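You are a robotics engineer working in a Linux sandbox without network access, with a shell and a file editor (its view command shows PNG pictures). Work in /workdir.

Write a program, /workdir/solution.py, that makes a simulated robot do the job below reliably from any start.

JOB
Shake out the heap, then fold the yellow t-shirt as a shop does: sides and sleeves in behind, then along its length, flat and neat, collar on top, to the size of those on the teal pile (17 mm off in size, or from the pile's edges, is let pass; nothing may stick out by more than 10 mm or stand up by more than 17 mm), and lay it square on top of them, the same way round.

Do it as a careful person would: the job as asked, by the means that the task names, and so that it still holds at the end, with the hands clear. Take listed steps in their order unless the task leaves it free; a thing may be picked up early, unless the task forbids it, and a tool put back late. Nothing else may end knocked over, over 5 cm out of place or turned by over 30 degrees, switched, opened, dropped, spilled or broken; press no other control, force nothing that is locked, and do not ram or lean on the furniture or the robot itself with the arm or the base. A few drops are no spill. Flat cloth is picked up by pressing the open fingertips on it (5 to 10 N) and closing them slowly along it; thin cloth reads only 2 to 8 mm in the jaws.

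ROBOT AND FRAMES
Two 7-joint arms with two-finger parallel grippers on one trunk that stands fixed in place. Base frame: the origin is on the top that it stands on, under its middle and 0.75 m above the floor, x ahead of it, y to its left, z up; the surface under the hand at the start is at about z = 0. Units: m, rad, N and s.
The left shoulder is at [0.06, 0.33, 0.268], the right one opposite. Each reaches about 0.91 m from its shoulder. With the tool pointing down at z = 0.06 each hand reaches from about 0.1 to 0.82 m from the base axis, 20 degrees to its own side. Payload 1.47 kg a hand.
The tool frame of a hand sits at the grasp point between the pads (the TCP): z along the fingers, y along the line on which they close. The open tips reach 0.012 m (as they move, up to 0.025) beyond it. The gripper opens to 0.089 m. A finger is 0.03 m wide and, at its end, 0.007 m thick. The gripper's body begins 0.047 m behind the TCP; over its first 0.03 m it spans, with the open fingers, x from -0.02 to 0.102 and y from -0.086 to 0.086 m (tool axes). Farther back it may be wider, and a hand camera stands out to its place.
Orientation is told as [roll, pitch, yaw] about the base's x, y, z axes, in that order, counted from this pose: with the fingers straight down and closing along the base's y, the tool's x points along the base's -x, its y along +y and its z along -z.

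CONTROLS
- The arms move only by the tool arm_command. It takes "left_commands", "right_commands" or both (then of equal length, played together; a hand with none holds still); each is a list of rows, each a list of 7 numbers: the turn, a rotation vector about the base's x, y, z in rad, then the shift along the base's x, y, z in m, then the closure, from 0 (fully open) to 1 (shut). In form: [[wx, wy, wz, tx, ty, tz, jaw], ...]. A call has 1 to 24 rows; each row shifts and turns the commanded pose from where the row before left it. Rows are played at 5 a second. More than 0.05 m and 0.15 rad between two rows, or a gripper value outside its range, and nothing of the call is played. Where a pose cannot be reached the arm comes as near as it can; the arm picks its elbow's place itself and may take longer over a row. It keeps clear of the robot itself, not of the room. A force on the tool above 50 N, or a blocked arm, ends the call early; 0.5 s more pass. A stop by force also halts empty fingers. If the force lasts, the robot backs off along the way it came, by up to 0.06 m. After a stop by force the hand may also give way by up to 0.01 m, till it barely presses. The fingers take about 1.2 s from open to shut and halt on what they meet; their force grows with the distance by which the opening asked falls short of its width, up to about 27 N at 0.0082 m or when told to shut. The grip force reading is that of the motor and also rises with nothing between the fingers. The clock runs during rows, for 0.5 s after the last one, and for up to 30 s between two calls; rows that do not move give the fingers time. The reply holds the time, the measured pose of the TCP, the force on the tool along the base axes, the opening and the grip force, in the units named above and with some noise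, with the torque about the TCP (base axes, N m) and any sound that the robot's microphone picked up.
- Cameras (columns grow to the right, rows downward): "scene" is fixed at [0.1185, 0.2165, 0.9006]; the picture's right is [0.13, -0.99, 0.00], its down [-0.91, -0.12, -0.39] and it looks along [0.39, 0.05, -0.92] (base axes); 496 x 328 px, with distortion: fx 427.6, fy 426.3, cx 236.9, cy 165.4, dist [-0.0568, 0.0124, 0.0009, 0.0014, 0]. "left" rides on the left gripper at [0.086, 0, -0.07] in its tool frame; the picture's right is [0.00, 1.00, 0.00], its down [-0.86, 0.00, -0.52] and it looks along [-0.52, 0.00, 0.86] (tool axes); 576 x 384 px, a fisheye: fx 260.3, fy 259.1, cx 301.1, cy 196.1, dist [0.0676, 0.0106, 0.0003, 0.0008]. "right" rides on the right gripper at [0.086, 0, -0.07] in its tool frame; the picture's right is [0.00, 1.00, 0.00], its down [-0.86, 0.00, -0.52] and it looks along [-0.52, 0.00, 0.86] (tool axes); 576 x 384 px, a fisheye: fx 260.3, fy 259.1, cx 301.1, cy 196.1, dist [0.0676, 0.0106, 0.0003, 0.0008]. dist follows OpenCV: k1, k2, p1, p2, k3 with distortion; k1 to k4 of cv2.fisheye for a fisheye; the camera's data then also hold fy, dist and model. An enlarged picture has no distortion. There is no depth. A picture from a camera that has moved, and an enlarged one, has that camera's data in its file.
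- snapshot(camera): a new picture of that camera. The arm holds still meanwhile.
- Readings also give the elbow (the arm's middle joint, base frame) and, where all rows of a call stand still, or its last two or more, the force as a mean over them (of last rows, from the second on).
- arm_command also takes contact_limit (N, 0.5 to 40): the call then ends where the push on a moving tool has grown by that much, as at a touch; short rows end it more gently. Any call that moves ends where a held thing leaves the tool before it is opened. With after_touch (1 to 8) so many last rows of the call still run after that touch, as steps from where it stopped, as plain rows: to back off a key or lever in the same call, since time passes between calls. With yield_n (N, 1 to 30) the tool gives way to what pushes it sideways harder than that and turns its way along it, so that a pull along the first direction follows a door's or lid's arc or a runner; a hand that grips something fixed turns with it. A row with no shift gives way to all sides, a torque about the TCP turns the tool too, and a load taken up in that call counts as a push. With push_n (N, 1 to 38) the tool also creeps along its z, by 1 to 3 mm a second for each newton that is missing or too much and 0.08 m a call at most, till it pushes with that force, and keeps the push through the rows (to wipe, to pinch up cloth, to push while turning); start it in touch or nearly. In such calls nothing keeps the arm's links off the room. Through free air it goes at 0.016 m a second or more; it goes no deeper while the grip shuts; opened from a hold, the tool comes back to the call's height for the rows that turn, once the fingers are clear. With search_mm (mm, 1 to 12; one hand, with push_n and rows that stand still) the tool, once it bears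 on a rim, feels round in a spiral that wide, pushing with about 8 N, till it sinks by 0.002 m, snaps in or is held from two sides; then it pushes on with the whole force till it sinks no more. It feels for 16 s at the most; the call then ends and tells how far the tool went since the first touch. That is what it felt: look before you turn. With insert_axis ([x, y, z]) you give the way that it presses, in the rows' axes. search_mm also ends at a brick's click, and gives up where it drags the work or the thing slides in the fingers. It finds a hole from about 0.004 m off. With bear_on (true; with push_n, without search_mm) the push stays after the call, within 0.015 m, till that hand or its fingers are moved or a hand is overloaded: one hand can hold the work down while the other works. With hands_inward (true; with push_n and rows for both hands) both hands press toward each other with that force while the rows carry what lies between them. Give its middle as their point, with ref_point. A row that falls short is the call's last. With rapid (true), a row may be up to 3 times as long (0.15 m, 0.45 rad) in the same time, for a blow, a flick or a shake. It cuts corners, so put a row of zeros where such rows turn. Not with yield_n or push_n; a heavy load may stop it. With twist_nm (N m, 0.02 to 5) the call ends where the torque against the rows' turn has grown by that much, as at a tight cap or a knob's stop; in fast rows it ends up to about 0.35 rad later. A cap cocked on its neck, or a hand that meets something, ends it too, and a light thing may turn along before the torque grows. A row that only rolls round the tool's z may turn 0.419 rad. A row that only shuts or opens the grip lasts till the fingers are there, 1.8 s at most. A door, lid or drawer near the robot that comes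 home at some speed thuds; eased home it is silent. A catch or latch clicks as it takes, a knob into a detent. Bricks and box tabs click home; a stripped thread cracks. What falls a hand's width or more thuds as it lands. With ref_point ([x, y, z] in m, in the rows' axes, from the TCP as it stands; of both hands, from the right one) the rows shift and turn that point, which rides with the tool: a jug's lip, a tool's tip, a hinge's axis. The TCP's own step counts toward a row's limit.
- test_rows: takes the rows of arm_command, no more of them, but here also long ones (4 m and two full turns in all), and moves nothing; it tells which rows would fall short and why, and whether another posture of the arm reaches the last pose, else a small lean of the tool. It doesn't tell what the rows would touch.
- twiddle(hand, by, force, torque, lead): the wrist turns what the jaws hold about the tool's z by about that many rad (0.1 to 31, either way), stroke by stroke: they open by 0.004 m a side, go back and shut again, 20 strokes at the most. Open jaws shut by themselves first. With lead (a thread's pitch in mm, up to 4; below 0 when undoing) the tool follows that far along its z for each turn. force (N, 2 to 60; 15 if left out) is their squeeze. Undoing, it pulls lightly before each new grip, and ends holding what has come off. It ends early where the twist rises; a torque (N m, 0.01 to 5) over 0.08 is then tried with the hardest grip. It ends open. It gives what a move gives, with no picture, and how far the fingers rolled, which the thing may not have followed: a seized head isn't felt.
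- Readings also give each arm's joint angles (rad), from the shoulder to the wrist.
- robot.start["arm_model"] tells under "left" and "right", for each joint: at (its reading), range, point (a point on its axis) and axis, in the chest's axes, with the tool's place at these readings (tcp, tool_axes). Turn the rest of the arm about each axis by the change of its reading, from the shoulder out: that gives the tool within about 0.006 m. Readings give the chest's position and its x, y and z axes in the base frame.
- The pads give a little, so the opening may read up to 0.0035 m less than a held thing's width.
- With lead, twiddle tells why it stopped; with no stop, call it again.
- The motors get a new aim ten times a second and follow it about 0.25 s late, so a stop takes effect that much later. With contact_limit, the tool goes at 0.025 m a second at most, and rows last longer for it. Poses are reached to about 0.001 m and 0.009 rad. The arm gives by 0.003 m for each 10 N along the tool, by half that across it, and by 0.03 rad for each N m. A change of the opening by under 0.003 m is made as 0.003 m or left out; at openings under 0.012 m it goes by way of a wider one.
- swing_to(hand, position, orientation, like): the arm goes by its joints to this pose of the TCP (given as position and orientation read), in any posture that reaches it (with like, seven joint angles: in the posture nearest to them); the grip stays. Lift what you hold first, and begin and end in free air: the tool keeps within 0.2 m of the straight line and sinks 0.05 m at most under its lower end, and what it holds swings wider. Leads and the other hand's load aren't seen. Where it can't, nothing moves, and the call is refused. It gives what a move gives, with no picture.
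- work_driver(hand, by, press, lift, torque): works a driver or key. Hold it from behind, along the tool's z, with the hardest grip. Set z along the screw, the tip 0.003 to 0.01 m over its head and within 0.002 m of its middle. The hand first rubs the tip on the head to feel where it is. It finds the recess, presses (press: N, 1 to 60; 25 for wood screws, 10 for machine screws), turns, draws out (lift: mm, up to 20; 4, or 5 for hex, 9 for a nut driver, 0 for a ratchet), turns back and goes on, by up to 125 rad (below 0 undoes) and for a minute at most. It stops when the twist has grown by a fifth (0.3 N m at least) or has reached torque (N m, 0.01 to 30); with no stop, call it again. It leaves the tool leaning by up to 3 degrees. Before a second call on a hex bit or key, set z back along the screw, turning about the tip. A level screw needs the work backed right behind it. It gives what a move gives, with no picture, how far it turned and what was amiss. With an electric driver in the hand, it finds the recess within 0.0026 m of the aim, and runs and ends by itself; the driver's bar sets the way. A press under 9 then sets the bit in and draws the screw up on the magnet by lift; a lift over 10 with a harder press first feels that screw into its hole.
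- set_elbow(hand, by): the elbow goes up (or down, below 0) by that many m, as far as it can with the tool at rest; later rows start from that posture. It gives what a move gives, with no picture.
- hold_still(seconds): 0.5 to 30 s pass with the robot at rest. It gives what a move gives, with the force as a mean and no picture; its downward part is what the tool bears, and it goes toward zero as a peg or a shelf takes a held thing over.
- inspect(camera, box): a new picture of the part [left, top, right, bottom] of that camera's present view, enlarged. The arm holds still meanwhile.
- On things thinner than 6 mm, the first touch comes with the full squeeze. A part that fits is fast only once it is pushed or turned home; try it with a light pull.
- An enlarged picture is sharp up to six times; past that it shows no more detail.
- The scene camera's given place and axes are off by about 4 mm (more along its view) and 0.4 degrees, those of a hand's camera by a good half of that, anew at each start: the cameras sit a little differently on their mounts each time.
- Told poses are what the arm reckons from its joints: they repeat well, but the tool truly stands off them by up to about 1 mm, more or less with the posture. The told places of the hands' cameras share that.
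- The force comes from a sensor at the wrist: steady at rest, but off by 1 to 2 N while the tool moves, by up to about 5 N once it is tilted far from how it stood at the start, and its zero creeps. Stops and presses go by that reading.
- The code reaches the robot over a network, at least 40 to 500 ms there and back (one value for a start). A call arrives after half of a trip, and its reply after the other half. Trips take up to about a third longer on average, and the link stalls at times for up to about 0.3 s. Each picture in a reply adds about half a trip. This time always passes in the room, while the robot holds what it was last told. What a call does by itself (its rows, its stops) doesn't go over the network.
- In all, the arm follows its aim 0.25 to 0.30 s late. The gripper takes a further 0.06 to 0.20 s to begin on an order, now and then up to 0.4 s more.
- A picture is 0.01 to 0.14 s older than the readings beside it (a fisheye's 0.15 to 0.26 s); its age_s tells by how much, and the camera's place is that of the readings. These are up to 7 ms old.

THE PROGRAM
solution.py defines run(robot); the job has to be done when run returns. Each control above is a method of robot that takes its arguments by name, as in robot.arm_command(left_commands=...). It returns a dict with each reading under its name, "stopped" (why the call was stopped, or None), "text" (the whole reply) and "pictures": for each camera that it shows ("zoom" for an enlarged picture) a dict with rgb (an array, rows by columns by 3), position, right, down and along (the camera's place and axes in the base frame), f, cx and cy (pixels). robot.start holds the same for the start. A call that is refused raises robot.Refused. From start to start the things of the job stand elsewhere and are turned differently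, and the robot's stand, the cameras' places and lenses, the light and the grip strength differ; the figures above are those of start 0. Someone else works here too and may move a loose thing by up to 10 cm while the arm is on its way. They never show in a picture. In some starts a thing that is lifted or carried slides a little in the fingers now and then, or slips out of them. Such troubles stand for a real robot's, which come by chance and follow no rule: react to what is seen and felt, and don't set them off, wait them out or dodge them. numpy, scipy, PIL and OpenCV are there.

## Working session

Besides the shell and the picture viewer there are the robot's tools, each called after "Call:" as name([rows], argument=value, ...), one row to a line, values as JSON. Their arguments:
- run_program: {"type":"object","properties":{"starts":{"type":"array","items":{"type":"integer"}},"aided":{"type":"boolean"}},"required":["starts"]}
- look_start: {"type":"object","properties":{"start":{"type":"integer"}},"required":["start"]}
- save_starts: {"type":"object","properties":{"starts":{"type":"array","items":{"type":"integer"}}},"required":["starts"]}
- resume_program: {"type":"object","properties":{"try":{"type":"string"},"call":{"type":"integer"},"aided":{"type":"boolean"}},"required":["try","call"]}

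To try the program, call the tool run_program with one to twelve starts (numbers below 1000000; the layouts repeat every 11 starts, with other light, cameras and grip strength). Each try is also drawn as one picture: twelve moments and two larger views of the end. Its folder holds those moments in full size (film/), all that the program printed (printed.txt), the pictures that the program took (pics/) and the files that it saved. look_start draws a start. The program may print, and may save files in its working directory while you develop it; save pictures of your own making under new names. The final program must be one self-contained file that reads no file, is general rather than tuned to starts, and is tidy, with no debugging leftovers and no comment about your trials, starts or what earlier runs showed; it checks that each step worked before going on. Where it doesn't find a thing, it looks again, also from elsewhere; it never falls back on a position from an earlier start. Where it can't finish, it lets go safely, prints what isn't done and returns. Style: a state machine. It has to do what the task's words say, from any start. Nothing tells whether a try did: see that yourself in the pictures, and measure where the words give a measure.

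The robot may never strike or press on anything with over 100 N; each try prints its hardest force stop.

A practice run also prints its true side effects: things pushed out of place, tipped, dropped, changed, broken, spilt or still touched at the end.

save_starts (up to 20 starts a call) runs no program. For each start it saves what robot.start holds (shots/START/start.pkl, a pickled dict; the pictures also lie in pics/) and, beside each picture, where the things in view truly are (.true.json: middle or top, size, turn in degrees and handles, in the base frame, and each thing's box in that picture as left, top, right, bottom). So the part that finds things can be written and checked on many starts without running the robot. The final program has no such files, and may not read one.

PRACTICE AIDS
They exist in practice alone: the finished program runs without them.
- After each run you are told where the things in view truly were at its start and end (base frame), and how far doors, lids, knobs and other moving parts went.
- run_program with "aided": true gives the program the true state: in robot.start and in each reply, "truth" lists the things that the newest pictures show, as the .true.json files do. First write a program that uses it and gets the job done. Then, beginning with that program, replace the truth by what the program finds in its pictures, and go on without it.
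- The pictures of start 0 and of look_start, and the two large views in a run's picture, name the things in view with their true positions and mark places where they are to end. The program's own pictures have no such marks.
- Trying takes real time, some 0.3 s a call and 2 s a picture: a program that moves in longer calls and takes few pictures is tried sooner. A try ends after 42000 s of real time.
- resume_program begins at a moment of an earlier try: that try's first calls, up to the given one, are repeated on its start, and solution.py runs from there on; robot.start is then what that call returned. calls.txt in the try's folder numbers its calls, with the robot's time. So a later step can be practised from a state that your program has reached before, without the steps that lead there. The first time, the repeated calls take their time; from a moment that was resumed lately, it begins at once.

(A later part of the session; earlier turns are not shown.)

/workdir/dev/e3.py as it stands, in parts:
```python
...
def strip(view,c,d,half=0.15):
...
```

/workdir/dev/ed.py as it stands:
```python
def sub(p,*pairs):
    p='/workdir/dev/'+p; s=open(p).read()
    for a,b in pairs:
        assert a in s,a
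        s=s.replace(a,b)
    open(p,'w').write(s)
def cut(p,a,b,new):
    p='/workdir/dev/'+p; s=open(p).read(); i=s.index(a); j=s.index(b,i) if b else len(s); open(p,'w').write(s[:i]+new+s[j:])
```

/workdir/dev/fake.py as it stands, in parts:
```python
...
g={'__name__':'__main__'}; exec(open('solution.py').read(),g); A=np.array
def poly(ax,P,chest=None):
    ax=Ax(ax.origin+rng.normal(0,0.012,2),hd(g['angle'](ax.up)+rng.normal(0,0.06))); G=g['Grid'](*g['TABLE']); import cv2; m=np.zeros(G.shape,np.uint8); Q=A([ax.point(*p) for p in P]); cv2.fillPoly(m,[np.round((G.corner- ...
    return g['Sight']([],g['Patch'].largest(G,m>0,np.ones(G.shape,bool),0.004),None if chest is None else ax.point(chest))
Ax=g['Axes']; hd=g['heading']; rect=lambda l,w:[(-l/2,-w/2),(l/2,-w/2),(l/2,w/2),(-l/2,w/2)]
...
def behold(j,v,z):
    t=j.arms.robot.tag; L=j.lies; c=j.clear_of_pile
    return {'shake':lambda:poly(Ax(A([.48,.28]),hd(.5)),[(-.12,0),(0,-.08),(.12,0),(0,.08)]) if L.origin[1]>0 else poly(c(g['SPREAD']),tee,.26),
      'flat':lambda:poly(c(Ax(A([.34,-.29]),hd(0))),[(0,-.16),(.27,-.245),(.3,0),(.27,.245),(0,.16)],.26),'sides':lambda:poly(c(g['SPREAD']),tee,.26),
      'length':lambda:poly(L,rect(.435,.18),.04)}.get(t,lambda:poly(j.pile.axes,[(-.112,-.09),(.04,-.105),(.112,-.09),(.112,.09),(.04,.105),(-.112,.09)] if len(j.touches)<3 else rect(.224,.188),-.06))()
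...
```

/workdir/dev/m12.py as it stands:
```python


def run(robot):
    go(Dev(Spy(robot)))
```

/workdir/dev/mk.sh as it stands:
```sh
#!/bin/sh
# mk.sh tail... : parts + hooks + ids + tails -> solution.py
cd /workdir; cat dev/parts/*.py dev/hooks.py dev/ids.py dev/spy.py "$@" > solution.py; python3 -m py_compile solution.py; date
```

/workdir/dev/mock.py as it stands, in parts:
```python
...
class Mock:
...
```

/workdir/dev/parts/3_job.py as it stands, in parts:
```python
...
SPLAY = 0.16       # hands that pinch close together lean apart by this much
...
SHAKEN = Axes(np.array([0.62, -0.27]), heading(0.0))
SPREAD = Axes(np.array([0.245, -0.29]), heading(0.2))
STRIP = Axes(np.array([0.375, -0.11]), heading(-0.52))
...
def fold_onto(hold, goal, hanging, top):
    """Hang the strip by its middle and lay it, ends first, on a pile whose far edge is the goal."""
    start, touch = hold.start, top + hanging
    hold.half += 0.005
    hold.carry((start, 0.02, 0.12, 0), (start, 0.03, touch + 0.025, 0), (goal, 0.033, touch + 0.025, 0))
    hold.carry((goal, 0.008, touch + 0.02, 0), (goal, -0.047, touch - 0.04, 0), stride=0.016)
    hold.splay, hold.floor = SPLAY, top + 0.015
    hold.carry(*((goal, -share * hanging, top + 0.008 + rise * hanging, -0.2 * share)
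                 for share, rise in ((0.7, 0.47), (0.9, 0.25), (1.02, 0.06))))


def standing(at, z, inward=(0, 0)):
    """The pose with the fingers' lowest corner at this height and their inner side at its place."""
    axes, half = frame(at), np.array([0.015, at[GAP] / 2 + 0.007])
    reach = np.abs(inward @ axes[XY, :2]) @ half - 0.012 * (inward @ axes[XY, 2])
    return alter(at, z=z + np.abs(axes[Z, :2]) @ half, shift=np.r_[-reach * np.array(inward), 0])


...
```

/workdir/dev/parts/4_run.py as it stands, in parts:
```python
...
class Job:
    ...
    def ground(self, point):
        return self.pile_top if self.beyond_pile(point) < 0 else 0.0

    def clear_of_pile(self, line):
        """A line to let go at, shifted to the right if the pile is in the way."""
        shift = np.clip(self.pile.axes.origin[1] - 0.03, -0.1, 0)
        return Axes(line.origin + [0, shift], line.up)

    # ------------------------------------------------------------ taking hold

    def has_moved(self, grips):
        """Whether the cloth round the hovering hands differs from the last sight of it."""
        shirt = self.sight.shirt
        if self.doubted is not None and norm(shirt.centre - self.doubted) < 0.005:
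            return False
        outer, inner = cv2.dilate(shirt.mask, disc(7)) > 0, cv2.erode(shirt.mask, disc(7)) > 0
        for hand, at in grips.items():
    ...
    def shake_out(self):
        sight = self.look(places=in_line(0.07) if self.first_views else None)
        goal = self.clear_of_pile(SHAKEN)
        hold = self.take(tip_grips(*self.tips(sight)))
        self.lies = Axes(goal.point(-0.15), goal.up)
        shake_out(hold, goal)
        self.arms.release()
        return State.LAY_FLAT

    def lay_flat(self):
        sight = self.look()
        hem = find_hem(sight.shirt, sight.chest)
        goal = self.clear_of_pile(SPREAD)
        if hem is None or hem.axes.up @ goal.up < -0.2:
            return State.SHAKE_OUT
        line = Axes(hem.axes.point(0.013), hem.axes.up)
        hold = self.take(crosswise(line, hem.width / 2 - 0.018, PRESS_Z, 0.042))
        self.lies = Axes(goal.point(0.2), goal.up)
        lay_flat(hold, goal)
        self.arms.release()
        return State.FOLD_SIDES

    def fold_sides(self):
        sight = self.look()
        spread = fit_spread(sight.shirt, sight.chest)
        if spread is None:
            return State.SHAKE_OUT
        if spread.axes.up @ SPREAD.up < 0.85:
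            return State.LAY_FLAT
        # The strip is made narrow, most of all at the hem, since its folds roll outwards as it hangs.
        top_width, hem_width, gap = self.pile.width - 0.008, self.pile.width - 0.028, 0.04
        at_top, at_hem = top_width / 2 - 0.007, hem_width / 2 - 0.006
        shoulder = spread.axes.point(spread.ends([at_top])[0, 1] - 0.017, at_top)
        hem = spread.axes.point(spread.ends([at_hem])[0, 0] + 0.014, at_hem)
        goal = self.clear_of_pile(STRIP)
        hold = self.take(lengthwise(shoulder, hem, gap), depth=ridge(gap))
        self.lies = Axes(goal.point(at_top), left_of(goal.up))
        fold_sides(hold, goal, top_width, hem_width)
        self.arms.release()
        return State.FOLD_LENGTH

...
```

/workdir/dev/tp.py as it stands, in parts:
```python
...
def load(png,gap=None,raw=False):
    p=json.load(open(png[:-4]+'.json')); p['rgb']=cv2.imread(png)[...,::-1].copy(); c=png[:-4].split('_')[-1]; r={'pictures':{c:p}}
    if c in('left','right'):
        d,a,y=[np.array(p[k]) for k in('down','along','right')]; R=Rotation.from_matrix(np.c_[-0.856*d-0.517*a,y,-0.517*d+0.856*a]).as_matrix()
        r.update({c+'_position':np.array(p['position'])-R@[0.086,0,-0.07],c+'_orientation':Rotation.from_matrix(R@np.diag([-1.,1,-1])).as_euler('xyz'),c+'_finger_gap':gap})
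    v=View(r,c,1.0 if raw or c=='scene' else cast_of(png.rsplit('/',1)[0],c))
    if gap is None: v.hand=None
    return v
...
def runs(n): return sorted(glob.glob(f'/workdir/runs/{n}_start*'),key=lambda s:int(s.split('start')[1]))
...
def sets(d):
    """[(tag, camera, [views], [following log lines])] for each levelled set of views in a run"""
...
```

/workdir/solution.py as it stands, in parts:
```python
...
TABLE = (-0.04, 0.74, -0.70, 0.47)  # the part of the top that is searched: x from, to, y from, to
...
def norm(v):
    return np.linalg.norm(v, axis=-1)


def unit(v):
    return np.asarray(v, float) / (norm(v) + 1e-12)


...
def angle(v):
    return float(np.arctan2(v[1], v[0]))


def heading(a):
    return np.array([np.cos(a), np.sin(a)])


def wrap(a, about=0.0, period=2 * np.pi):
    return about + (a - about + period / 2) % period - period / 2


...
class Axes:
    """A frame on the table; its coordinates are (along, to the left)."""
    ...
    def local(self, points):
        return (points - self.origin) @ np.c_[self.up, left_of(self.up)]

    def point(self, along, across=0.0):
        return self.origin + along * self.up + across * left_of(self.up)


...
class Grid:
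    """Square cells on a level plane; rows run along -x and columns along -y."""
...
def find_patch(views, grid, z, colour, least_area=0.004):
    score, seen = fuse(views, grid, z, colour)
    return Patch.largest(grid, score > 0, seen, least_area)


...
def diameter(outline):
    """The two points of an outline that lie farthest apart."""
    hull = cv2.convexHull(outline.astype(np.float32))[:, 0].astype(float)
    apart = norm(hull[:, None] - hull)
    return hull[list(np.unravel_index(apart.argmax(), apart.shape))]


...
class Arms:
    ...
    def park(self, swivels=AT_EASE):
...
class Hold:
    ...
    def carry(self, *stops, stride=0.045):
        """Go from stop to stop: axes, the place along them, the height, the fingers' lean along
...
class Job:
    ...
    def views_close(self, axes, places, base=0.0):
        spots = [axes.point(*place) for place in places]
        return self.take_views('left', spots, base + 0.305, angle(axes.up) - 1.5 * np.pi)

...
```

View /workdir/view/a.png

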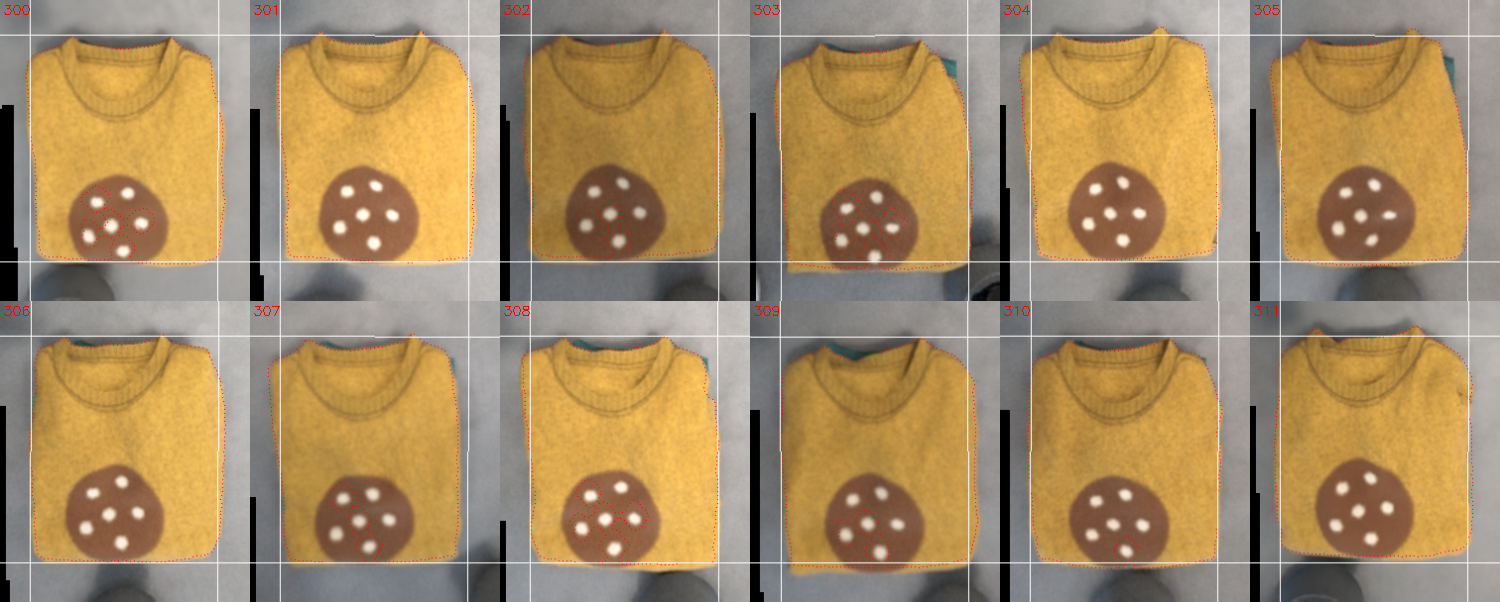

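```bash
cd /workdir; cat > dev/sweep.py <<'E'
"""sweep.py A B: mock runs on random placements wider than the known layouts"""
import sys; sys.path.insert(0,'dev')
exec(open('dev/fake.py').read()); S0=g['Spy'].__init__; B0=g['Job'].behold; g['Job'].may_restart=lambda j:False; g['log']=lambda *a:None; P0=g['Arms']._play
import pickle
H=pickle.load(open('dev/heap.pkl','rb'))
for n in range(int(sys.argv[1]),int(sys.argv[2])):
    rng=np.random.default_rng(n); U=rng.uniform; pile=A([U(.195,.30),U(0,.16),U(-.65,.65)]); heap=A([U(.42,.55),U(.23,.36),U(-.6,.6)])
    m=Mock(100+n%11,False); W={}; ax=Ax(pile[:2],hd(pile[2]))
    def mp(j,near):
        j.arms.park(); j.views_close(near,g['in_line'](.06),.04); j.views_close(ax,g['in_line'](.06),.04); j.pile=g['Box'](ax,.229,.189,1,None); j.pile_top=.041
    def beh(j,v,z):
        if j.arms.robot.tag=='shake' and j.lies.origin[1]>0:
            return poly(Ax(heap[:2],hd(heap[2])),H)
        return B0(j,v,z)
    g['Job'].measure_pile=mp; g['Job'].behold=beh; g['Job'].search=lambda j,c:heap[:2] if c is g['yellowness'] else pile[:2]+U(-.05,.05,2)
    def init(s,r): S0(s,r); m.spy=s
    g['Spy'].__init__=init; ac=m.arm_command
    def cmd(**k):
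        c=len(m.warn); r=ac(**k)
        for _,w in m.warn[c:]:
            for a,v in w.items(): W[m.spy.tag+' '+a]=min(v,W.get(m.spy.tag+' '+a,9))
        return r
    def play(a,track,hands,o):
        for r in track:
            for h in hands:
                q=r[h]; c,rad=g['balls'](h,q,q[None,4:6]); c=np.vstack([c[0],q[:3]+[0,0,.012]]); rad=np.r_[rad,.012+q[6]/2*(q[2]<.04)]
                d=(np.linalg.norm(np.maximum(np.c_[np.abs(ax.local(c[:,:2]))-[.115,.095],c[:,2]-.042],0),axis=1)-rad).min()
                k=m.spy.tag+' PILE '+h[0]; W[k]=min(d,W.get(k,9))
        P0(a,track,hands,o)
    g['Arms']._play=play; m.arm_command=cmd; out=io.StringIO()
    with contextlib.redirect_stdout(out): g['run'](m)
    msg=sorted({l[:46] for l in out.getvalue().split('\n') if l and not l.startswith(('The shirt','Not done: it'))})
    bad=['%s %.3f;'%(k,v) for k,v in W.items() if v<(0.05 if ' j' in k else -0.01 if 'unreach' in k else -0.002)][:4]
    if msg or bad: print(n,'P',pile.round(2),'H',heap.round(2),*msg,*bad,flush=True)
E
cat > /tmp/h.py <<'E'
import sys; sys.path.insert(0,'/workdir/dev')
from tp import *
import pickle
for d in runs('029'):
    V=[s for s in sets(d) if s[0]=='shake'][0][2]; P=find_patch(V,Grid(*TABLE),0.004,yellowness); a,b=diameter(P.outline); t=wrap(angle(a-b),0.8,np.pi); print(d[-3:],P.centre.round(3),'%.2f'%t,end='; ')
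    if d.endswith('125'): pickle.dump(Axes(P.centre,heading(t-0.55)).local(P.outline[::4]).tolist(),open('/workdir/dev/heap.pkl','wb'))
E
python3 /tmp/h.py; echo; sh dev/mk.sh dev/m12.py; (python3 dev/sweep.py 0 30 > /tmp/s1.txt 2>&1 & python3 dev/sweep.py 30 60 > /tmp/s2.txt 2>&1; wait); cut -c1-230 /tmp/s1.txt /tmp/s2.txt; rm -f log.txt; cp dev/final_v1.py solution.py
```

```text
124 [0.461 0.268] 0.90; 125 [0.498 0.291] 0.28; 126 [0.504 0.262] 0.12; 127 [0.437 0.338] 0.38; 128 [0.519 0.323] 0.65; 129 [0.459 0.289] 0.55; 130 [0.498 0.286] 0.46; 131 [0.509 0.265] 0.48; 132 [0.44  0.289] 0.22; 133 [0.492 0.272] 0.55; 134 [0.497 0.303] 0.35; 135 [0.463 0.265] 0.91; 
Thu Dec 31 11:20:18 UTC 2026
0 P [ 0.26  0.04 -0.6 ] H [0.42 0.34 0.5 ] CRASH pile TypeError("'NoneType' object is not
1 P [ 0.25  0.15 -0.46] H [ 0.54  0.27 -0.09] CRASH pile TypeError("'NoneType' object is not
2 P [0.22 0.05 0.41] H [0.43 0.31 0.27] CRASH pile TypeError("'NoneType' object is not
3 P [0.2  0.04 0.39] H [ 0.5   0.24 -0.08] CRASH pile TypeError("'NoneType' object is not
4 P [0.29 0.08 0.62] H [ 0.43  0.31 -0.15] CRASH pile TypeError("'NoneType' object is not
5 P [0.28 0.13 0.02] H [ 0.46  0.24 -0.14] CRASH pile TypeError("'NoneType' object is not
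6 P [ 0.25  0.05 -0.17] H [0.47 0.36 0.16] CRASH pile TypeError("'NoneType' object is not
7 P [0.26 0.14 0.36] H [0.45 0.27 0.45] CRASH pile TypeError("'NoneType' object is not
8 P [ 0.23  0.16 -0.24] H [ 0.52  0.34 -0.13] CRASH pile TypeError("'NoneType' object is not
9 P [0.29 0.05 0.13] H [0.52 0.32 0.5 ] CRASH pile TypeError("'NoneType' object is not
10 P [0.3  0.03 0.43] H [ 0.44  0.3  -0.44] CRASH pile TypeError("'NoneType' object is not
11 P [0.21 0.08 0.13] H [0.42 0.25 0.51] CRASH pile TypeError("'NoneType' object is not
12 P [ 0.22  0.15 -0.4 ] H [ 0.44  0.28 -0.32] CRASH pile TypeError("'NoneType' object is not
13 P [0.29 0.14 0.4 ] H [0.45 0.24 0.54] CRASH pile TypeError("'NoneType' object is not
14 P [0.28 0.06 0.26] H [0.53 0.31 0.06] CRASH pile TypeError("'NoneType' object is not
15 P [ 0.27  0.13 -0.2 ] H [ 0.43  0.3  -0.42] CRASH pile TypeError("'NoneType' object is not
16 P [ 0.25  0.07 -0.53] H [ 0.47  0.31 -0.57] CRASH pile TypeError("'NoneType' object is not
17 P [0.28 0.03 0.08] H [ 0.47  0.26 -0.14] CRASH pile TypeError("'NoneType' object is not
18 P [ 0.24  0.11 -0.28] H [0.43 0.36 0.08] CRASH pile TypeError("'NoneType' object is not
19 P [ 0.24  0.15 -0.29] H [0.43 0.27 0.26] CRASH pile TypeError("'NoneType' object is not
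20 P [ 0.22  0.07 -0.49] H [ 0.49  0.28 -0.51] CRASH pile TypeError("'NoneType' object is not
21 P [0.28 0.1  0.27] H [0.43 0.31 0.58] CRASH pile TypeError("'NoneType' object is not
22 P [ 0.23  0.03 -0.53] H [0.5  0.29 0.59] CRASH pile TypeError("'NoneType' object is not
23 P [ 0.27  0.1  -0.48] H [0.43 0.31 0.42] CRASH pile TypeError("'NoneType' object is not
24 P [0.23 0.06 0.1 ] H [0.49 0.3  0.08] CRASH pile TypeError("'NoneType' object is not
25 P [ 0.21  0.   -0.37] H [ 0.47  0.23 -0.37] CRASH pile TypeError("'NoneType' object is not
26 P [ 0.25  0.04 -0.56] H [0.51 0.34 0.06] CRASH pile TypeError("'NoneType' object is not
27 P [ 0.27  0.05 -0.49] H [0.46 0.35 0.35] CRASH pile TypeError("'NoneType' object is not
28 P [0.28 0.14 0.35] H [ 0.42  0.24 -0.2 ] CRASH pile TypeError("'NoneType' object is not
29 P [0.2  0.08 0.03] H [ 0.45  0.25 -0.58] CRASH pile TypeError("'NoneType' object is not
30 P [ 0.22  0.07 -0.53] H [0.5  0.33 0.44] CRASH pile TypeError("'NoneType' object is not
31 P [0.29 0.01 0.22] H [ 0.48  0.32 -0.55] CRASH pile TypeError("'NoneType' object is not
32 P [ 0.21  0.09 -0.16] H [0.46 0.32 0.57] CRASH pile TypeError("'NoneType' object is not
33 P [0.24 0.09 0.53] H [ 0.45  0.31 -0.17] CRASH pile TypeError("'NoneType' object is not
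34 P [ 0.2   0.14 -0.33] H [0.5  0.29 0.35] CRASH pile TypeError("'NoneType' object is not
35 P [0.23 0.07 0.57] H [ 0.54  0.24 -0.6 ] CRASH pile TypeError("'NoneType' object is not
36 P [0.21 0.06 0.51] H [0.47 0.32 0.01] CRASH pile TypeError("'NoneType' object is not
37 P [ 0.27  0.11 -0.56] H [ 0.51  0.27 -0.06] CRASH pile TypeError("'NoneType' object is not
38 P [0.25 0.04 0.29] H [ 0.5   0.35 -0.55] CRASH pile TypeError("'NoneType' object is not
39 P [ 0.25  0.09 -0.47] H [0.46 0.31 0.35] CRASH pile TypeError("'NoneType' object is not
40 P [0.27 0.11 0.57] H [0.43 0.32 0.51] CRASH pile TypeError("'NoneType' object is not
41 P [ 0.3   0.12 -0.49] H [ 0.53  0.34 -0.18] CRASH pile TypeError("'NoneType' object is not
42 P [0.28 0.07 0.47] H [0.51 0.24 0.57] CRASH pile TypeError("'NoneType' object is not
43 P [ 0.26  0.01 -0.62] H [ 0.53  0.31 -0.33] CRASH pile TypeError("'NoneType' object is not
44 P [ 0.21  0.04 -0.12] H [0.55 0.25 0.43] CRASH pile TypeError("'NoneType' object is not
45 P [0.26 0.08 0.34] H [0.53 0.3  0.34] CRASH pile TypeError("'NoneType' object is not
46 P [ 0.29  0.01 -0.3 ] H [ 0.5   0.35 -0.5 ] CRASH pile TypeError("'NoneType' object is not
47 P [ 0.27  0.12 -0.05] H [ 0.43  0.36 -0.22] CRASH pile TypeError("'NoneType' object is not
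48 P [0.24 0.1  0.02] H [0.51 0.31 0.44] CRASH pile TypeError("'NoneType' object is not
49 P [ 0.23  0.09 -0.14] H [ 0.5   0.32 -0.58] CRASH pile TypeError("'NoneType' object is not
50 P [0.28 0.13 0.06] H [0.55 0.26 0.18] CRASH pile TypeError("'NoneType' object is not
51 P [ 0.29  0.05 -0.32] H [ 0.45  0.33 -0.34] CRASH pile TypeError("'NoneType' object is not
52 P [0.26 0.09 0.03] H [0.42 0.3  0.56] CRASH pile TypeError("'NoneType' object is not
53 P [ 0.2   0.12 -0.22] H [0.54 0.24 0.2 ] CRASH pile TypeError("'NoneType' object is not
54 P [ 0.22  0.08 -0.55] H [ 0.5   0.24 -0.05] CRASH pile TypeError("'NoneType' object is not
55 P [ 0.28  0.14 -0.37] H [0.45 0.29 0.3 ] CRASH pile TypeError("'NoneType' object is not
56 P [0.27 0.   0.63] H [ 0.51  0.3  -0.32] CRASH pile TypeError("'NoneType' object is not
57 P [0.27 0.07 0.44] H [ 0.46  0.28 -0.41] CRASH pile TypeError("'NoneType' object is not
58 P [ 0.23  0.14 -0.33] H [ 0.45  0.34 -0.43] CRASH pile TypeError("'NoneType' object is not
59 P [ 0.26  0.13 -0.5 ] H [ 0.47  0.25 -0.41] CRASH pile TypeError("'NoneType' object is not
```

```bash
cd /workdir/dev; mkdir -p bak030; cp parts/* bak030/; cat > /tmp/e.py <<'E'
import sys; sys.path.insert(0,'/workdir/dev')
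from ed import *
sub('sweep.py',("import pickle\n","import pickle; g['boxlog']=lambda *a:None\n"))
cut('parts/3_job.py',"    start, touch = hold.start","def standing",'''    def over(along):
        # The way runs a little aslant, against the skew that the unequal side folds give the strip.
        return Axes(goal.point(along, -0.04 * (along + 0.1)), goal.up), 0

    start, touch = hold.start, top + hanging
    hold.half += 0.005
    hold.carry((start, 0.02, 0.12, 0), (start, 0.03, touch + 0.025, 0), (*over(0.033), touch + 0.025, 0))
    hold.carry((*over(0.008), touch + 0.02, 0), (*over(-0.047), touch - 0.04, 0), stride=0.016)
    hold.splay, hold.floor = SPLAY, top + 0.015
    hold.carry(*((*over(-share * hanging), top + 0.008 + rise * hanging, -0.2 * share)
                 for share, rise in ((0.7, 0.47), (0.9, 0.25), (1.02, 0.06))))


''')
cut('parts/4_run.py',"    def clear_of_pile","    # ------------------------------------------------------------ taking hold",'''    def clear_of_pile(self, line, along=0.0, across=0.0):
        """A line to let go at, shifted if the pile is in the way of cloth that reaches this far from it."""
        reach = line.point(along, across) - line.origin
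        way = unit(reach)
        half = np.abs(self.pile.axes.local(self.pile.axes.origin + way)) @ self.pile.size / 2
        room = (self.pile.axes.origin - line.origin) @ way - half
        return Axes(line.origin - np.clip(norm(reach) - room, 0, 0.1) * way, line.up)

''')
sub('parts/4_run.py',("clear_of_pile(SHAKEN)","clear_of_pile(SHAKEN, across=0.165)"),("clear_of_pile(SPREAD)","clear_of_pile(SPREAD, across=0.165)"),("clear_of_pile(STRIP)","clear_of_pile(STRIP, along=-0.045)"))
sub('fake.py',("c=j.clear_of_pile","c=lambda l:j.clear_of_pile(l,across=.165)"))
E
python3 /tmp/e.py; cd ..; sh dev/mk.sh dev/m12.py; (python3 dev/sweep.py 0 30 > /tmp/s1.txt 2>&1 & python3 dev/sweep.py 30 60 > /tmp/s2.txt 2>&1; wait); cat /tmp/s1.txt /tmp/s2.txt | cut -c1-200 | head -30; cat /tmp/s1.txt /tmp/s2.txt | wc -l; rm -f log.txt; cp dev/final_v1.py solution.py
```

```text
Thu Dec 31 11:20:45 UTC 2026
4 P [0.29 0.08 0.62] H [ 0.43  0.31 -0.15] shake PILE r -0.003; shake arms fore/wrist -0.015; shake arms fore/axis -0.015; sides PILE l -0.018;
5 P [0.28 0.13 0.02] H [ 0.46  0.24 -0.14] sides PILE l -0.015;
6 P [ 0.25  0.05 -0.17] H [0.47 0.36 0.16] SHAKE_OUT: the shirt cannot be seen in full
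7 P [0.26 0.14 0.36] H [0.45 0.27 0.45] shake PILE r -0.004; sides PILE l -0.012;
8 P [ 0.23  0.16 -0.24] H [ 0.52  0.34 -0.13] shake left j3 0.041; shake left fore pole -0.003; length right j7 0.037;
10 P [0.3  0.03 0.43] H [ 0.44  0.3  -0.44] shake arms fore/wrist -0.026; shake arms fore/axis -0.026; shake left fore pole -0.003;
12 P [ 0.22  0.15 -0.4 ] H [ 0.44  0.28 -0.32] shake arms fore/wrist -0.019; shake arms fore/axis -0.019;
13 P [0.29 0.14 0.4 ] H [0.45 0.24 0.54] sides PILE l -0.018;
15 P [ 0.27  0.13 -0.2 ] H [ 0.43  0.3  -0.42] shake PILE r -0.008; shake arms fore/wrist -0.054; shake arms fore/axis -0.054; shake arms fore/fore -0.005;
16 P [ 0.25  0.07 -0.53] H [ 0.47  0.31 -0.57] shake arms fore/wrist -0.027; shake arms fore/axis -0.027;
19 P [ 0.24  0.15 -0.29] H [0.43 0.27 0.26] shake PILE r -0.009;
20 P [ 0.22  0.07 -0.49] H [ 0.49  0.28 -0.51] shake arms fore/wrist -0.021; shake arms fore/axis -0.021;
21 P [0.28 0.1  0.27] H [0.43 0.31 0.58] shake PILE r -0.003; sides PILE l -0.007;
22 P [ 0.23  0.03 -0.53] H [0.5  0.29 0.59] shake arms fore/wrist -0.039; shake arms fore/axis -0.039; shake left fore pole -0.018;
23 P [ 0.27  0.1  -0.48] H [0.43 0.31 0.42] shake arms fore/wrist -0.008; shake arms fore/axis -0.008; shake left fore pole -0.012; sides PILE l -0.018;
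28 P [0.28 0.14 0.35] H [ 0.42  0.24 -0.2 ] shake arms fore/wrist -0.005; shake arms fore/axis -0.005; sides PILE l -0.018;
29 P [0.2  0.08 0.03] H [ 0.45  0.25 -0.58] shake arms fore/wrist -0.026; shake arms fore/axis -0.026;
31 P [0.29 0.01 0.22] H [ 0.48  0.32 -0.55] shake arms fore/wrist -0.007; shake arms fore/axis -0.007; shake left fore pole -0.003;
32 P [ 0.21  0.09 -0.16] H [0.46 0.32 0.57] shake left fore pole -0.002;
35 P [0.23 0.07 0.57] H [ 0.54  0.24 -0.6 ] shake left j1 -0.103; shake left j3 -0.871;
37 P [ 0.27  0.11 -0.56] H [ 0.51  0.27 -0.06] shake arms fore/fore -0.021; shake arms fore/wrist -0.064; shake arms fore/axis -0.064; shake arms wrist/wrist -0.011;
38 P [0.25 0.04 0.29] H [ 0.5   0.35 -0.55] shake arms fore/wrist -0.015; shake arms fore/axis -0.015;
39 P [ 0.25  0.09 -0.47] H [0.46 0.31 0.35] sides PILE l -0.012;
40 P [0.27 0.11 0.57] H [0.43 0.32 0.51] shake PILE r -0.002; sides PILE l -0.018;
41 P [ 0.3   0.12 -0.49] H [ 0.53  0.34 -0.18] sides PILE l -0.018;
43 P [ 0.26  0.01 -0.62] H [ 0.53  0.31 -0.33] shake left j3 0.001;
44 P [ 0.21  0.04 -0.12] H [0.55 0.25 0.43] shake arms fore/wrist -0.033; shake arms fore/axis -0.033; shake left fore pole -0.016;
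46 P [ 0.29  0.01 -0.3 ] H [ 0.5   0.35 -0.5 ] shake arms fore/wrist -0.003; shake arms fore/axis -0.003;
47 P [ 0.27  0.12 -0.05] H [ 0.43  0.36 -0.22] shake PILE r -0.003; shake arms fore/wrist -0.033; shake arms fore/axis -0.033; shake left fore pole -0.009;
49 P [ 0.23  0.09 -0.14] H [ 0.5   0.32 -0.58] shake arms fore/wrist -0.030; shake arms fore/axis -0.030;
38
```

```bash
cd /workdir; cmp solution.py dev/final_v1.py && echo same; wc -l solution.py; ls; ls dev | head -80; python3 -m py_compile solution.py && echo ok
```

```text
same
1331 solution.py
__pycache__
dev
pics
runs
shots
solution.py
start0
view
all.sh
armconst.py
bak018
bak019
bak020
bak022
bak023
bak024
bak027
bak029
bak030
base.py
cam.py
col.py
ctl.pkl
dry.py
e1.py
e2.py
e3.py
ed.py
ends.py
env.py
ev.py
fake.py
fin.py
fin2.py
final.sh
final_v1.py
fitctl.py
fitctl2.py
gaps.py
gates.py
heap.pkl
hem.py
hooks.py
ids.py
keep_m3.py
kin.py
lay.py
lib1.py
m1.py
m10.py
m11.py
m12.py
m2.py
m3.py
m4.py
m5.py
m6.py
m7.py
m8.py
m9.py
mk.sh
mkids.py
mock.py
mockrun.py
mont.py
mot.py
mv.py
nth.sh
old_3_job.py
old_4_run.py
orth.py
parts
pics.sh
press.py
prof.py
qs.sh
smoke.py
spy.py
sv.py
sweep.py
swv.py
t1.py
t2.py
t3.py
t4.py
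t5.py
t6.py
t7.py
ok
```

```bash
cd /workdir; sed -n 1,420p solution.py
```

```text
"""Shake out a heaped t-shirt, fold it as a shop does and lay it on the pile.

The shirt stays face up throughout, and its own weight makes the folds:

    FIND_PILE    measure the teal pile
    SHAKE_OUT    take the heap by its two farthest corners, stretch, shake and lay it down
    LAY_FLAT     hang it by the hem corners and lay it out with the collar away from the robot
    FOLD_SIDES   hang it by one fold line and lay it out and back, so both sides end up behind
    FOLD_LENGTH  hang the strip by its middle and lay it on the pile with the collar on top
    INSPECT      measure the result against the pile
    NUDGE        push in a side that has spread too far
    PAT          press down what stands up
    UNFOLD       hang a badly folded shirt by its neck and shake it open, to begin anew

Every state looks at the shirt first, and goes back to an earlier state if the step before it
has not worked.
"""
from contextlib import suppress
from dataclasses import dataclass, replace
from enum import Enum

import cv2
import numpy as np
from scipy.spatial.transform import Rotation

HANDS = ('left', 'right')
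SIDES = (('left', 1), ('right', -1))
SHOULDER = {'left': np.array([0.06, 0.33, 0.268]), 'right': np.array([0.06, -0.33, 0.268])}
TABLE = (-0.04, 0.74, -0.70, 0.47)  # the part of the top that is searched: x from, to, y from, to
WALL = 0.69                         # the arms stay short of this x, and under the shelf above it
TIP = 0.025                         # from the TCP to the shut fingertips
OPEN = 0.089


class Mishap(Exception):
    """A step has not gone as planned; the shirt has to be looked at anew."""


# ---------------------------------------------------------------- plane geometry

def norm(v):
    return np.linalg.norm(v, axis=-1)


def unit(v):
    return np.asarray(v, float) / (norm(v) + 1e-12)


def left_of(v):
    return np.array([-v[1], v[0]])


def angle(v):
    return float(np.arctan2(v[1], v[0]))


def heading(a):
    return np.array([np.cos(a), np.sin(a)])


def wrap(a, about=0.0, period=2 * np.pi):
    return about + (a - about + period / 2) % period - period / 2


@dataclass
class Axes:
    """A frame on the table; its coordinates are (along, to the left)."""
    origin: np.ndarray
    up: np.ndarray

    def local(self, points):
        return (points - self.origin) @ np.c_[self.up, left_of(self.up)]

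    def point(self, along, across=0.0):
        return self.origin + along * self.up + across * left_of(self.up)


# ---------------------------------------------------------------- pictures

class View:
    """One picture with its camera; for a hand camera also the fingers that block its sight."""

    def __init__(self, reply, camera, cast=1.0):
        picture = reply['pictures'][camera]
        self.rgb = np.ascontiguousarray(np.divide(picture['rgb'], cast), np.float32)
        self.position = np.array(picture['position'], float)
        u, _, vt = np.linalg.svd(np.array([picture['right'], picture['down'], picture['along']]))
        self.axes = u @ vt
        self.focal = np.array([picture['f'], picture.get('fy', picture['f'])])
        self.centre = np.array([picture['cx'], picture['cy']])
        self.dist = np.array(picture.get('dist', np.zeros(5)), float)
        self.fisheye = picture.get('model') == 'fisheye'
        self.hand = None
        if camera in HANDS:
            self.hand = (np.array(reply[camera + '_position']), tool_axes(reply, camera),
                         reply[camera + '_finger_gap'])

    def project(self, points):
        q = (points - self.position) @ self.axes.T
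        if self.fisheye:
            r = norm(q[..., :2]) + 1e-12
            theta = np.arctan2(r, q[..., 2])
            scale = theta * np.polyval([*self.dist[3::-1], 1], theta ** 2) / r
        else:
            depth = np.maximum(q[..., 2], 1e-3)
            r2 = np.minimum((norm(q[..., :2]) / depth) ** 2, 2.0)
            scale = np.polyval([self.dist[1], self.dist[0], 1], r2) / depth
        return q[..., :2] * scale[..., None] * self.focal + self.centre

    def sees(self, points):
        pixels = self.project(points)
        height, width = self.rgb.shape[:2]
        seen = np.all((pixels > 2) & (pixels < [width - 3, height - 3]), axis=-1)
        if self.hand is None:
            return seen
        tcp, axes, gap = self.hand
        eye, ray = (self.position - tcp) @ axes, (points - self.position) @ axes
        drop = np.maximum(-ray[..., 0], 1e-6)
        depth = eye[2] + ray[..., 2] * (eye[0] - 0.018) / drop
        aside = np.abs(eye[1] + ray[..., 1] * (eye[0] + 0.018) / drop)
        between = (aside < gap / 2 - 0.008) & (depth > -0.02)
        in_lens = norm((pixels - self.centre) / self.focal) < 1.1
        return seen & in_lens & ((depth > (0.02 if gap > 0.08 else 0.031)) | between)


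class Grid:
    """Square cells on a level plane; rows run along -x and columns along -y."""
    COARSE = 4

    def __init__(self, x0, x1, y0, y1, cell=0.002):
        self.corner, self.cell = np.array([x1, y1]), cell
        rows, columns = (int(span / cell / self.COARSE) + 1 for span in (x1 - x0, y1 - y0))
        self.shape = (rows * self.COARSE, columns * self.COARSE)
        knots = np.stack(np.mgrid[:rows, :columns], -1) * self.COARSE + (self.COARSE - 1) / 2
        self.knots = self.to_table(knots)

    @classmethod
    def around(cls, centre, half, cell):
        return cls(centre[0] - half, centre[0] + half, centre[1] - half, centre[1] + half, cell)

    def to_table(self, cells):
        return self.corner - np.asarray(cells) * self.cell

    def points(self, mask):
        return self.to_table(np.argwhere(mask))

    def _spread(self, values):
        return cv2.resize(values.astype(np.float32), self.shape[::-1])

    def _plane(self, z):
        return np.dstack([self.knots, np.full(self.knots.shape[:2], z)])

    def sample(self, view, image, z):
        """The image as it would look painted on the plane at height z."""
        return cv2.remap(image, self._spread(view.project(self._plane(z))), None, cv2.INTER_LINEAR)

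    def seen(self, view, z):
        return self._spread(view.sees(self._plane(z))) > 0.99


def colour_cast(view):
    """The colour in which the grey table shows, as factors on red, green and blue."""
    grid = Grid(*TABLE, 0.01)
    colours = grid.sample(view, view.rgb, 0)[grid.seen(view, 0)] + 1
    casts = colours / colours.mean(1, keepdims=True)
    return np.median(casts[(np.ptp(casts, axis=1) < 0.36) & (colours.mean(1) > 35)], 0)


def yellowness(r, g, b):
    """Positive on the yellow cloth and on its brown print."""
    return np.minimum(((r + g) / 2 - b) / ((r + g + b) / 3 + 8) - 0.3, (r - g) / (r + g + 8) - 0.02)


def brownness(r, g, b):
    """Positive on the print alone."""
    return np.minimum((r - g) / np.maximum(r - b, 0.25 * r + 4) - 0.49, yellowness(r, g, b))


def tealness(r, g, b):
    return (np.minimum(g, b) - r) / ((r + g + b) / 3 + 8) - 0.25


def fuse(views, grid, z, colour):
    """The least colour score of the views that see each cell, and where any of them does."""
    score = np.full(grid.shape, np.inf, np.float32)
    for view in views:
        rgb = cv2.GaussianBlur(view.rgb, (0, 0), 0.7)
        here = grid.sample(view, colour(*cv2.split(rgb)), z)
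        score = np.where(grid.seen(view, z), np.minimum(score, here), score)
    seen = np.isfinite(score)
    return np.where(seen, score, -1), seen


def disc(radius):
    return cv2.getStructuringElement(cv2.MORPH_ELLIPSE, (2 * radius + 1, 2 * radius + 1))


class Patch:
    """The largest region of a mask, with its holes filled and its outline in table coordinates."""
    STEP = 0.002

    def __init__(self, grid, contour, seen):
        self.grid = grid
        self.mask = cv2.drawContours(np.zeros(grid.shape, np.uint8), [contour], 0, 1, cv2.FILLED)
        self.area = self.mask.sum() * grid.cell ** 2
        self.centre = grid.points(self.mask).mean(0)
        grown = cv2.dilate(np.pad(self.mask, 2), disc(2)) > 0
        self.whole = bool(np.pad(seen, 2)[grown].all())
        line = grid.to_table(contour[:, 0, ::-1])
        if np.sum(line[:, 0] * np.roll(line[:, 1], -1) - line[:, 1] * np.roll(line[:, 0], -1)) < 0:
            line = line[::-1]
        line = sum(np.roll(line, k, 0) for k in range(-1, 2)) / 3
        tangent = np.roll(line, -2, 0) - np.roll(line, 2, 0)
        line += grid.cell / 2 * tangent[:, ::-1] * [1, -1] / (norm(tangent)[:, None] + 1e-9)
        line = np.vstack([line, line[:1]])
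        run = np.r_[0, np.cumsum(norm(np.diff(line, axis=0)))]
        steps = np.arange(0, run[-1], self.STEP)
        self.outline = np.c_[np.interp(steps, run, line[:, 0]), np.interp(steps, run, line[:, 1])]

    @classmethod
    def largest(cls, grid, mask, seen, least_area):
        mask = cv2.morphologyEx(mask.astype(np.uint8), cv2.MORPH_OPEN, disc(1))
        mask = cv2.morphologyEx(mask, cv2.MORPH_CLOSE, disc(1))
        contours = cv2.findContours(mask, cv2.RETR_EXTERNAL, cv2.CHAIN_APPROX_NONE)[0]
        contour = max(contours, key=cv2.contourArea, default=None)
        if contour is None or cv2.contourArea(contour) * grid.cell ** 2 < least_area:
            return None
        return cls(grid, contour, seen)

    def corners(self, reach=0.024, least_turn=0.6):
        """Indices into the outline of its outward corners, counter-clockwise."""
        k = int(reach / self.STEP)
        before = self.outline - np.roll(self.outline, k, 0)
        after = np.roll(self.outline, -k, 0) - self.outline
        turn = np.arctan2(before[:, 0] * after[:, 1] - before[:, 1] * after[:, 0],
                          np.sum(before * after, 1))
        peak = np.max([np.roll(turn, i) for i in range(-k, k + 1)], 0)
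        return np.flatnonzero((turn == peak) & (turn > least_turn))

    def between(self, start, end):
        """The outline from one index counter-clockwise to another."""
        return np.roll(self.outline, -start, 0)[:(end - start) % len(self.outline) + 1]


def find_patch(views, grid, z, colour, least_area=0.004):
    score, seen = fuse(views, grid, z, colour)
    return Patch.largest(grid, score > 0, seen, least_area)


def find_print(views, shirt, z, uneven=0.2):
    """The middle of the print on the chest, or None if it does not show about round."""
    grid = Grid.around(shirt.centre, 0.25, 0.002)
    score, seen = fuse(views, grid, z, brownness)
    undotted = cv2.morphologyEx(cv2.medianBlur(np.uint8(score > 0), 3), cv2.MORPH_CLOSE, disc(6))
    spot = Patch.largest(grid, undotted, seen, 0.003)
    if spot is None:
        return None
    radii = norm(spot.outline - spot.centre)
    return spot.centre if radii.std() < uneven * radii.mean() else None


def heights(views, grid, low, high, step=0.003):
    """The height of the surface in each cell: the plane on which the views' textures agree."""
    def blur(image, metres):
        return cv2.GaussianBlur(image, (0, 0), metres / grid.cell)

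    textures = []
    for view in views:
        grey = np.log(view.rgb @ np.float32([0.4, 0.5, 0.1]) + 8)
        fine = cv2.GaussianBlur(grey, (0, 0), 0.7) - cv2.GaussianBlur(grey, (0, 0), 3.0)
        textures.append(fine / np.sqrt(cv2.GaussianBlur(fine ** 2, (0, 0), 4.0) + 1e-6))
    levels = np.arange(low, high, step)
    agreement = []
    for z in levels:
        layers = [grid.sample(v, t, z) * grid.seen(v, z) for v, t in zip(views, textures)]
        agreement.append(blur(sum(layers) ** 2 - sum(layer ** 2 for layer in layers), 0.007))
    agreement = np.array(agreement)
    best = np.clip(agreement.argmax(0), 1, len(levels) - 2)
    below, at, above = (np.take_along_axis(agreement, best[None] + k, 0)[0] for k in (-1, 0, 1))
    shift = np.clip(0.5 * (above - below) / np.maximum(2 * at - above - below, 1e-6), -1, 1)
    return cv2.medianBlur((levels[best] + step * shift).astype(np.float32), 5)


def level(views):
    """Correct the cameras' given height so that the bare table comes out at zero."""
    x, y, _ = np.mean([view.position for view in views], 0)
    grid = Grid(max(x - 0.22, 0.1), min(x + 0.22, WALL - 0.02), y - 0.22, min(y + 0.22, TABLE[3] - 0.04))
    cloth = np.maximum(fuse(views, grid, 0, yellowness)[0], fuse(views, grid, 0, tealness)[0]) > 0
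    bare = cv2.dilate(cloth.astype(np.uint8), disc(15)) == 0
    bare &= sum(grid.seen(view, 0) * 1 for view in views) == len(views)
    if bare.sum() > 1500:
        floor = np.median(heights(views, grid, -0.024, 0.025)[bare])
        for view in views:
            view.position[2] -= floor


# ---------------------------------------------------------------- what the outlines show

def crossings(local, values, axis=0):
    """Where an outline is lowest and highest in one coordinate at given values of the other."""
    rows = []
    for value in values:
        near = local[np.abs(local[:, axis] - value) < 0.0025, 1 - axis]
        rows.append((near.min(), near.max()) if len(near) else (np.nan, np.nan))
    return np.array(rows)


@dataclass
class Box:
    """A folded shirt: axes in its middle that point to the collar, its size and its outline."""
    axes: Axes
    length: float
    width: float
    fill: float
    outline: np.ndarray

    @property
    def size(self):
        return np.array([self.length, self.width])

    def across(self, along):
        """Axes halfway between the side edges at this place along the box, and the width there."""
        right, left = crossings(self.outline, [along])[0]
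        return Axes(self.axes.point(along, (right + left) / 2), self.axes.up), left - right

    def shoulders(self, inset, half):
        """Axes on the line that runs this far inside the shoulders."""
        middle = crossings(self.outline, [self.length / 2 - 0.05]).mean()
        along = np.nanmean(crossings(self.outline, [middle - half, middle + half], axis=1)[:, 1])
        return Axes(self.axes.point(along - inset, middle), self.axes.up)

    def stick_out(self):
        """How far the right edge, the left edge and the fold reach beyond where most of each lies."""
        shares = np.linspace(-0.4, 0.4, 41)
        sides = crossings(self.outline, shares * self.length) * [-1, 1]
        fold = -crossings(self.outline, shares * self.width, axis=1)[:, 0]
        return [np.nanmax(edge) - np.nanmedian(edge) for edge in (*sides.T, fold)]


def fit_box(patch, towards):
    """The box along the patch's side edges whose collar end lies about towards a direction."""
    turn = np.radians(cv2.minAreaRect(patch.outline.astype(np.float32))[2])
    axes = Axes(patch.centre, heading(wrap(turn, angle(towards), np.pi / 2)))
    for _ in range(3):
        local = axes.local(patch.outline)
        low, high = local[:, 0].min(), local[:, 0].max()
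        along = low + (high - low) * np.linspace(0.12, 0.8, 16)
        slope, offset = np.polyfit(along - (low + high) / 2, crossings(local, along).mean(1), 1)
        axes = Axes(axes.point((low + high) / 2, offset), heading(angle(axes.up) + slope))
    local = axes.local(patch.outline)
    length, width = np.ptp(local, axis=0)
    return Box(axes, length, width, patch.area / (length * width), local)


def fit_pile(patch):
    """The box of a folded shirt; its collar is at the short side with the sloping shoulders."""
    _, size, turn = cv2.minAreaRect(patch.outline.astype(np.float32))
    lengthwise = heading(np.radians(turn + (0 if size[0] > size[1] else 90)))
    along = (patch.grid.points(patch.mask) - patch.centre) @ lengthwise
    ends = np.sum(along > along.max() - 0.015), np.sum(along < along.min() + 0.015)
    return fit_box(patch, lengthwise if ends[0] < ends[1] else -lengthwise)


def relief(views, shirt, base):
    """Points all over a folded shirt, and how thick it is there."""
    grid = Grid.around(shirt.centre, 0.15, 0.0015)
    inside = cv2.erode(find_patch(views, grid, base, yellowness).mask, disc(9)) > 0
    surface = cv2.morphologyEx(heights(views, grid, base - 0.01, base + 0.08), cv2.MORPH_OPEN, disc(3))
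    return grid.points(inside), surface[inside] - base


def diameter(outline):
    """The two points of an outline that lie farthest apart."""
    hull = cv2.convexHull(outline.astype(np.float32))[:, 0].astype(float)
    apart = norm(hull[:, None] - hull)
    return hull[list(np.unravel_index(apart.argmax(), apart.shape))]


@dataclass
class Hem:
    """Axes from the middle of the hem into the shirt, and the hem's width."""
    axes: Axes
    width: float


def find_hem(shirt, chest):
    """The straight edge between two corners that is most like a hem, if there is one."""
    best, least = None, 9.0
    corners = shirt.corners()
    for start in corners:
        for end in corners:
            edge = shirt.between(start, end)
            width = norm(edge[-1] - edge[0])
            if not 0.22 < width < 0.36:
                continue
            axes = Axes((edge[0] + edge[-1]) / 2, left_of(unit(edge[-1] - edge[0])))
            bend = np.abs(axes.local(edge)[:, 0]).max()
            cost = (bend / 0.012) ** 2 + ((width - 0.315) / 0.04) ** 2
            if chest is not None:
                cost += np.sum(((axes.local(chest) - [0.26, 0]) / 0.04) ** 2)
            if cost < least:
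                best, least = Hem(axes, width), cost
    return best


def sleeve_ends(outline, hem):
    """The points that reach farthest to either side, away from the hem."""
    along, across = hem.axes.local(outline).T
    bonus = np.minimum(along - 0.2, 0)
    return outline[[np.argmax(bonus + across), np.argmax(bonus - across)]]


@dataclass
class Spread:
    """A shirt that lies open and face up: axes from the middle of its hem, and its outline."""
    axes: Axes
    outline: np.ndarray

    def ends(self, across):
        """The hem and the top edge at these places across the shirt."""
```

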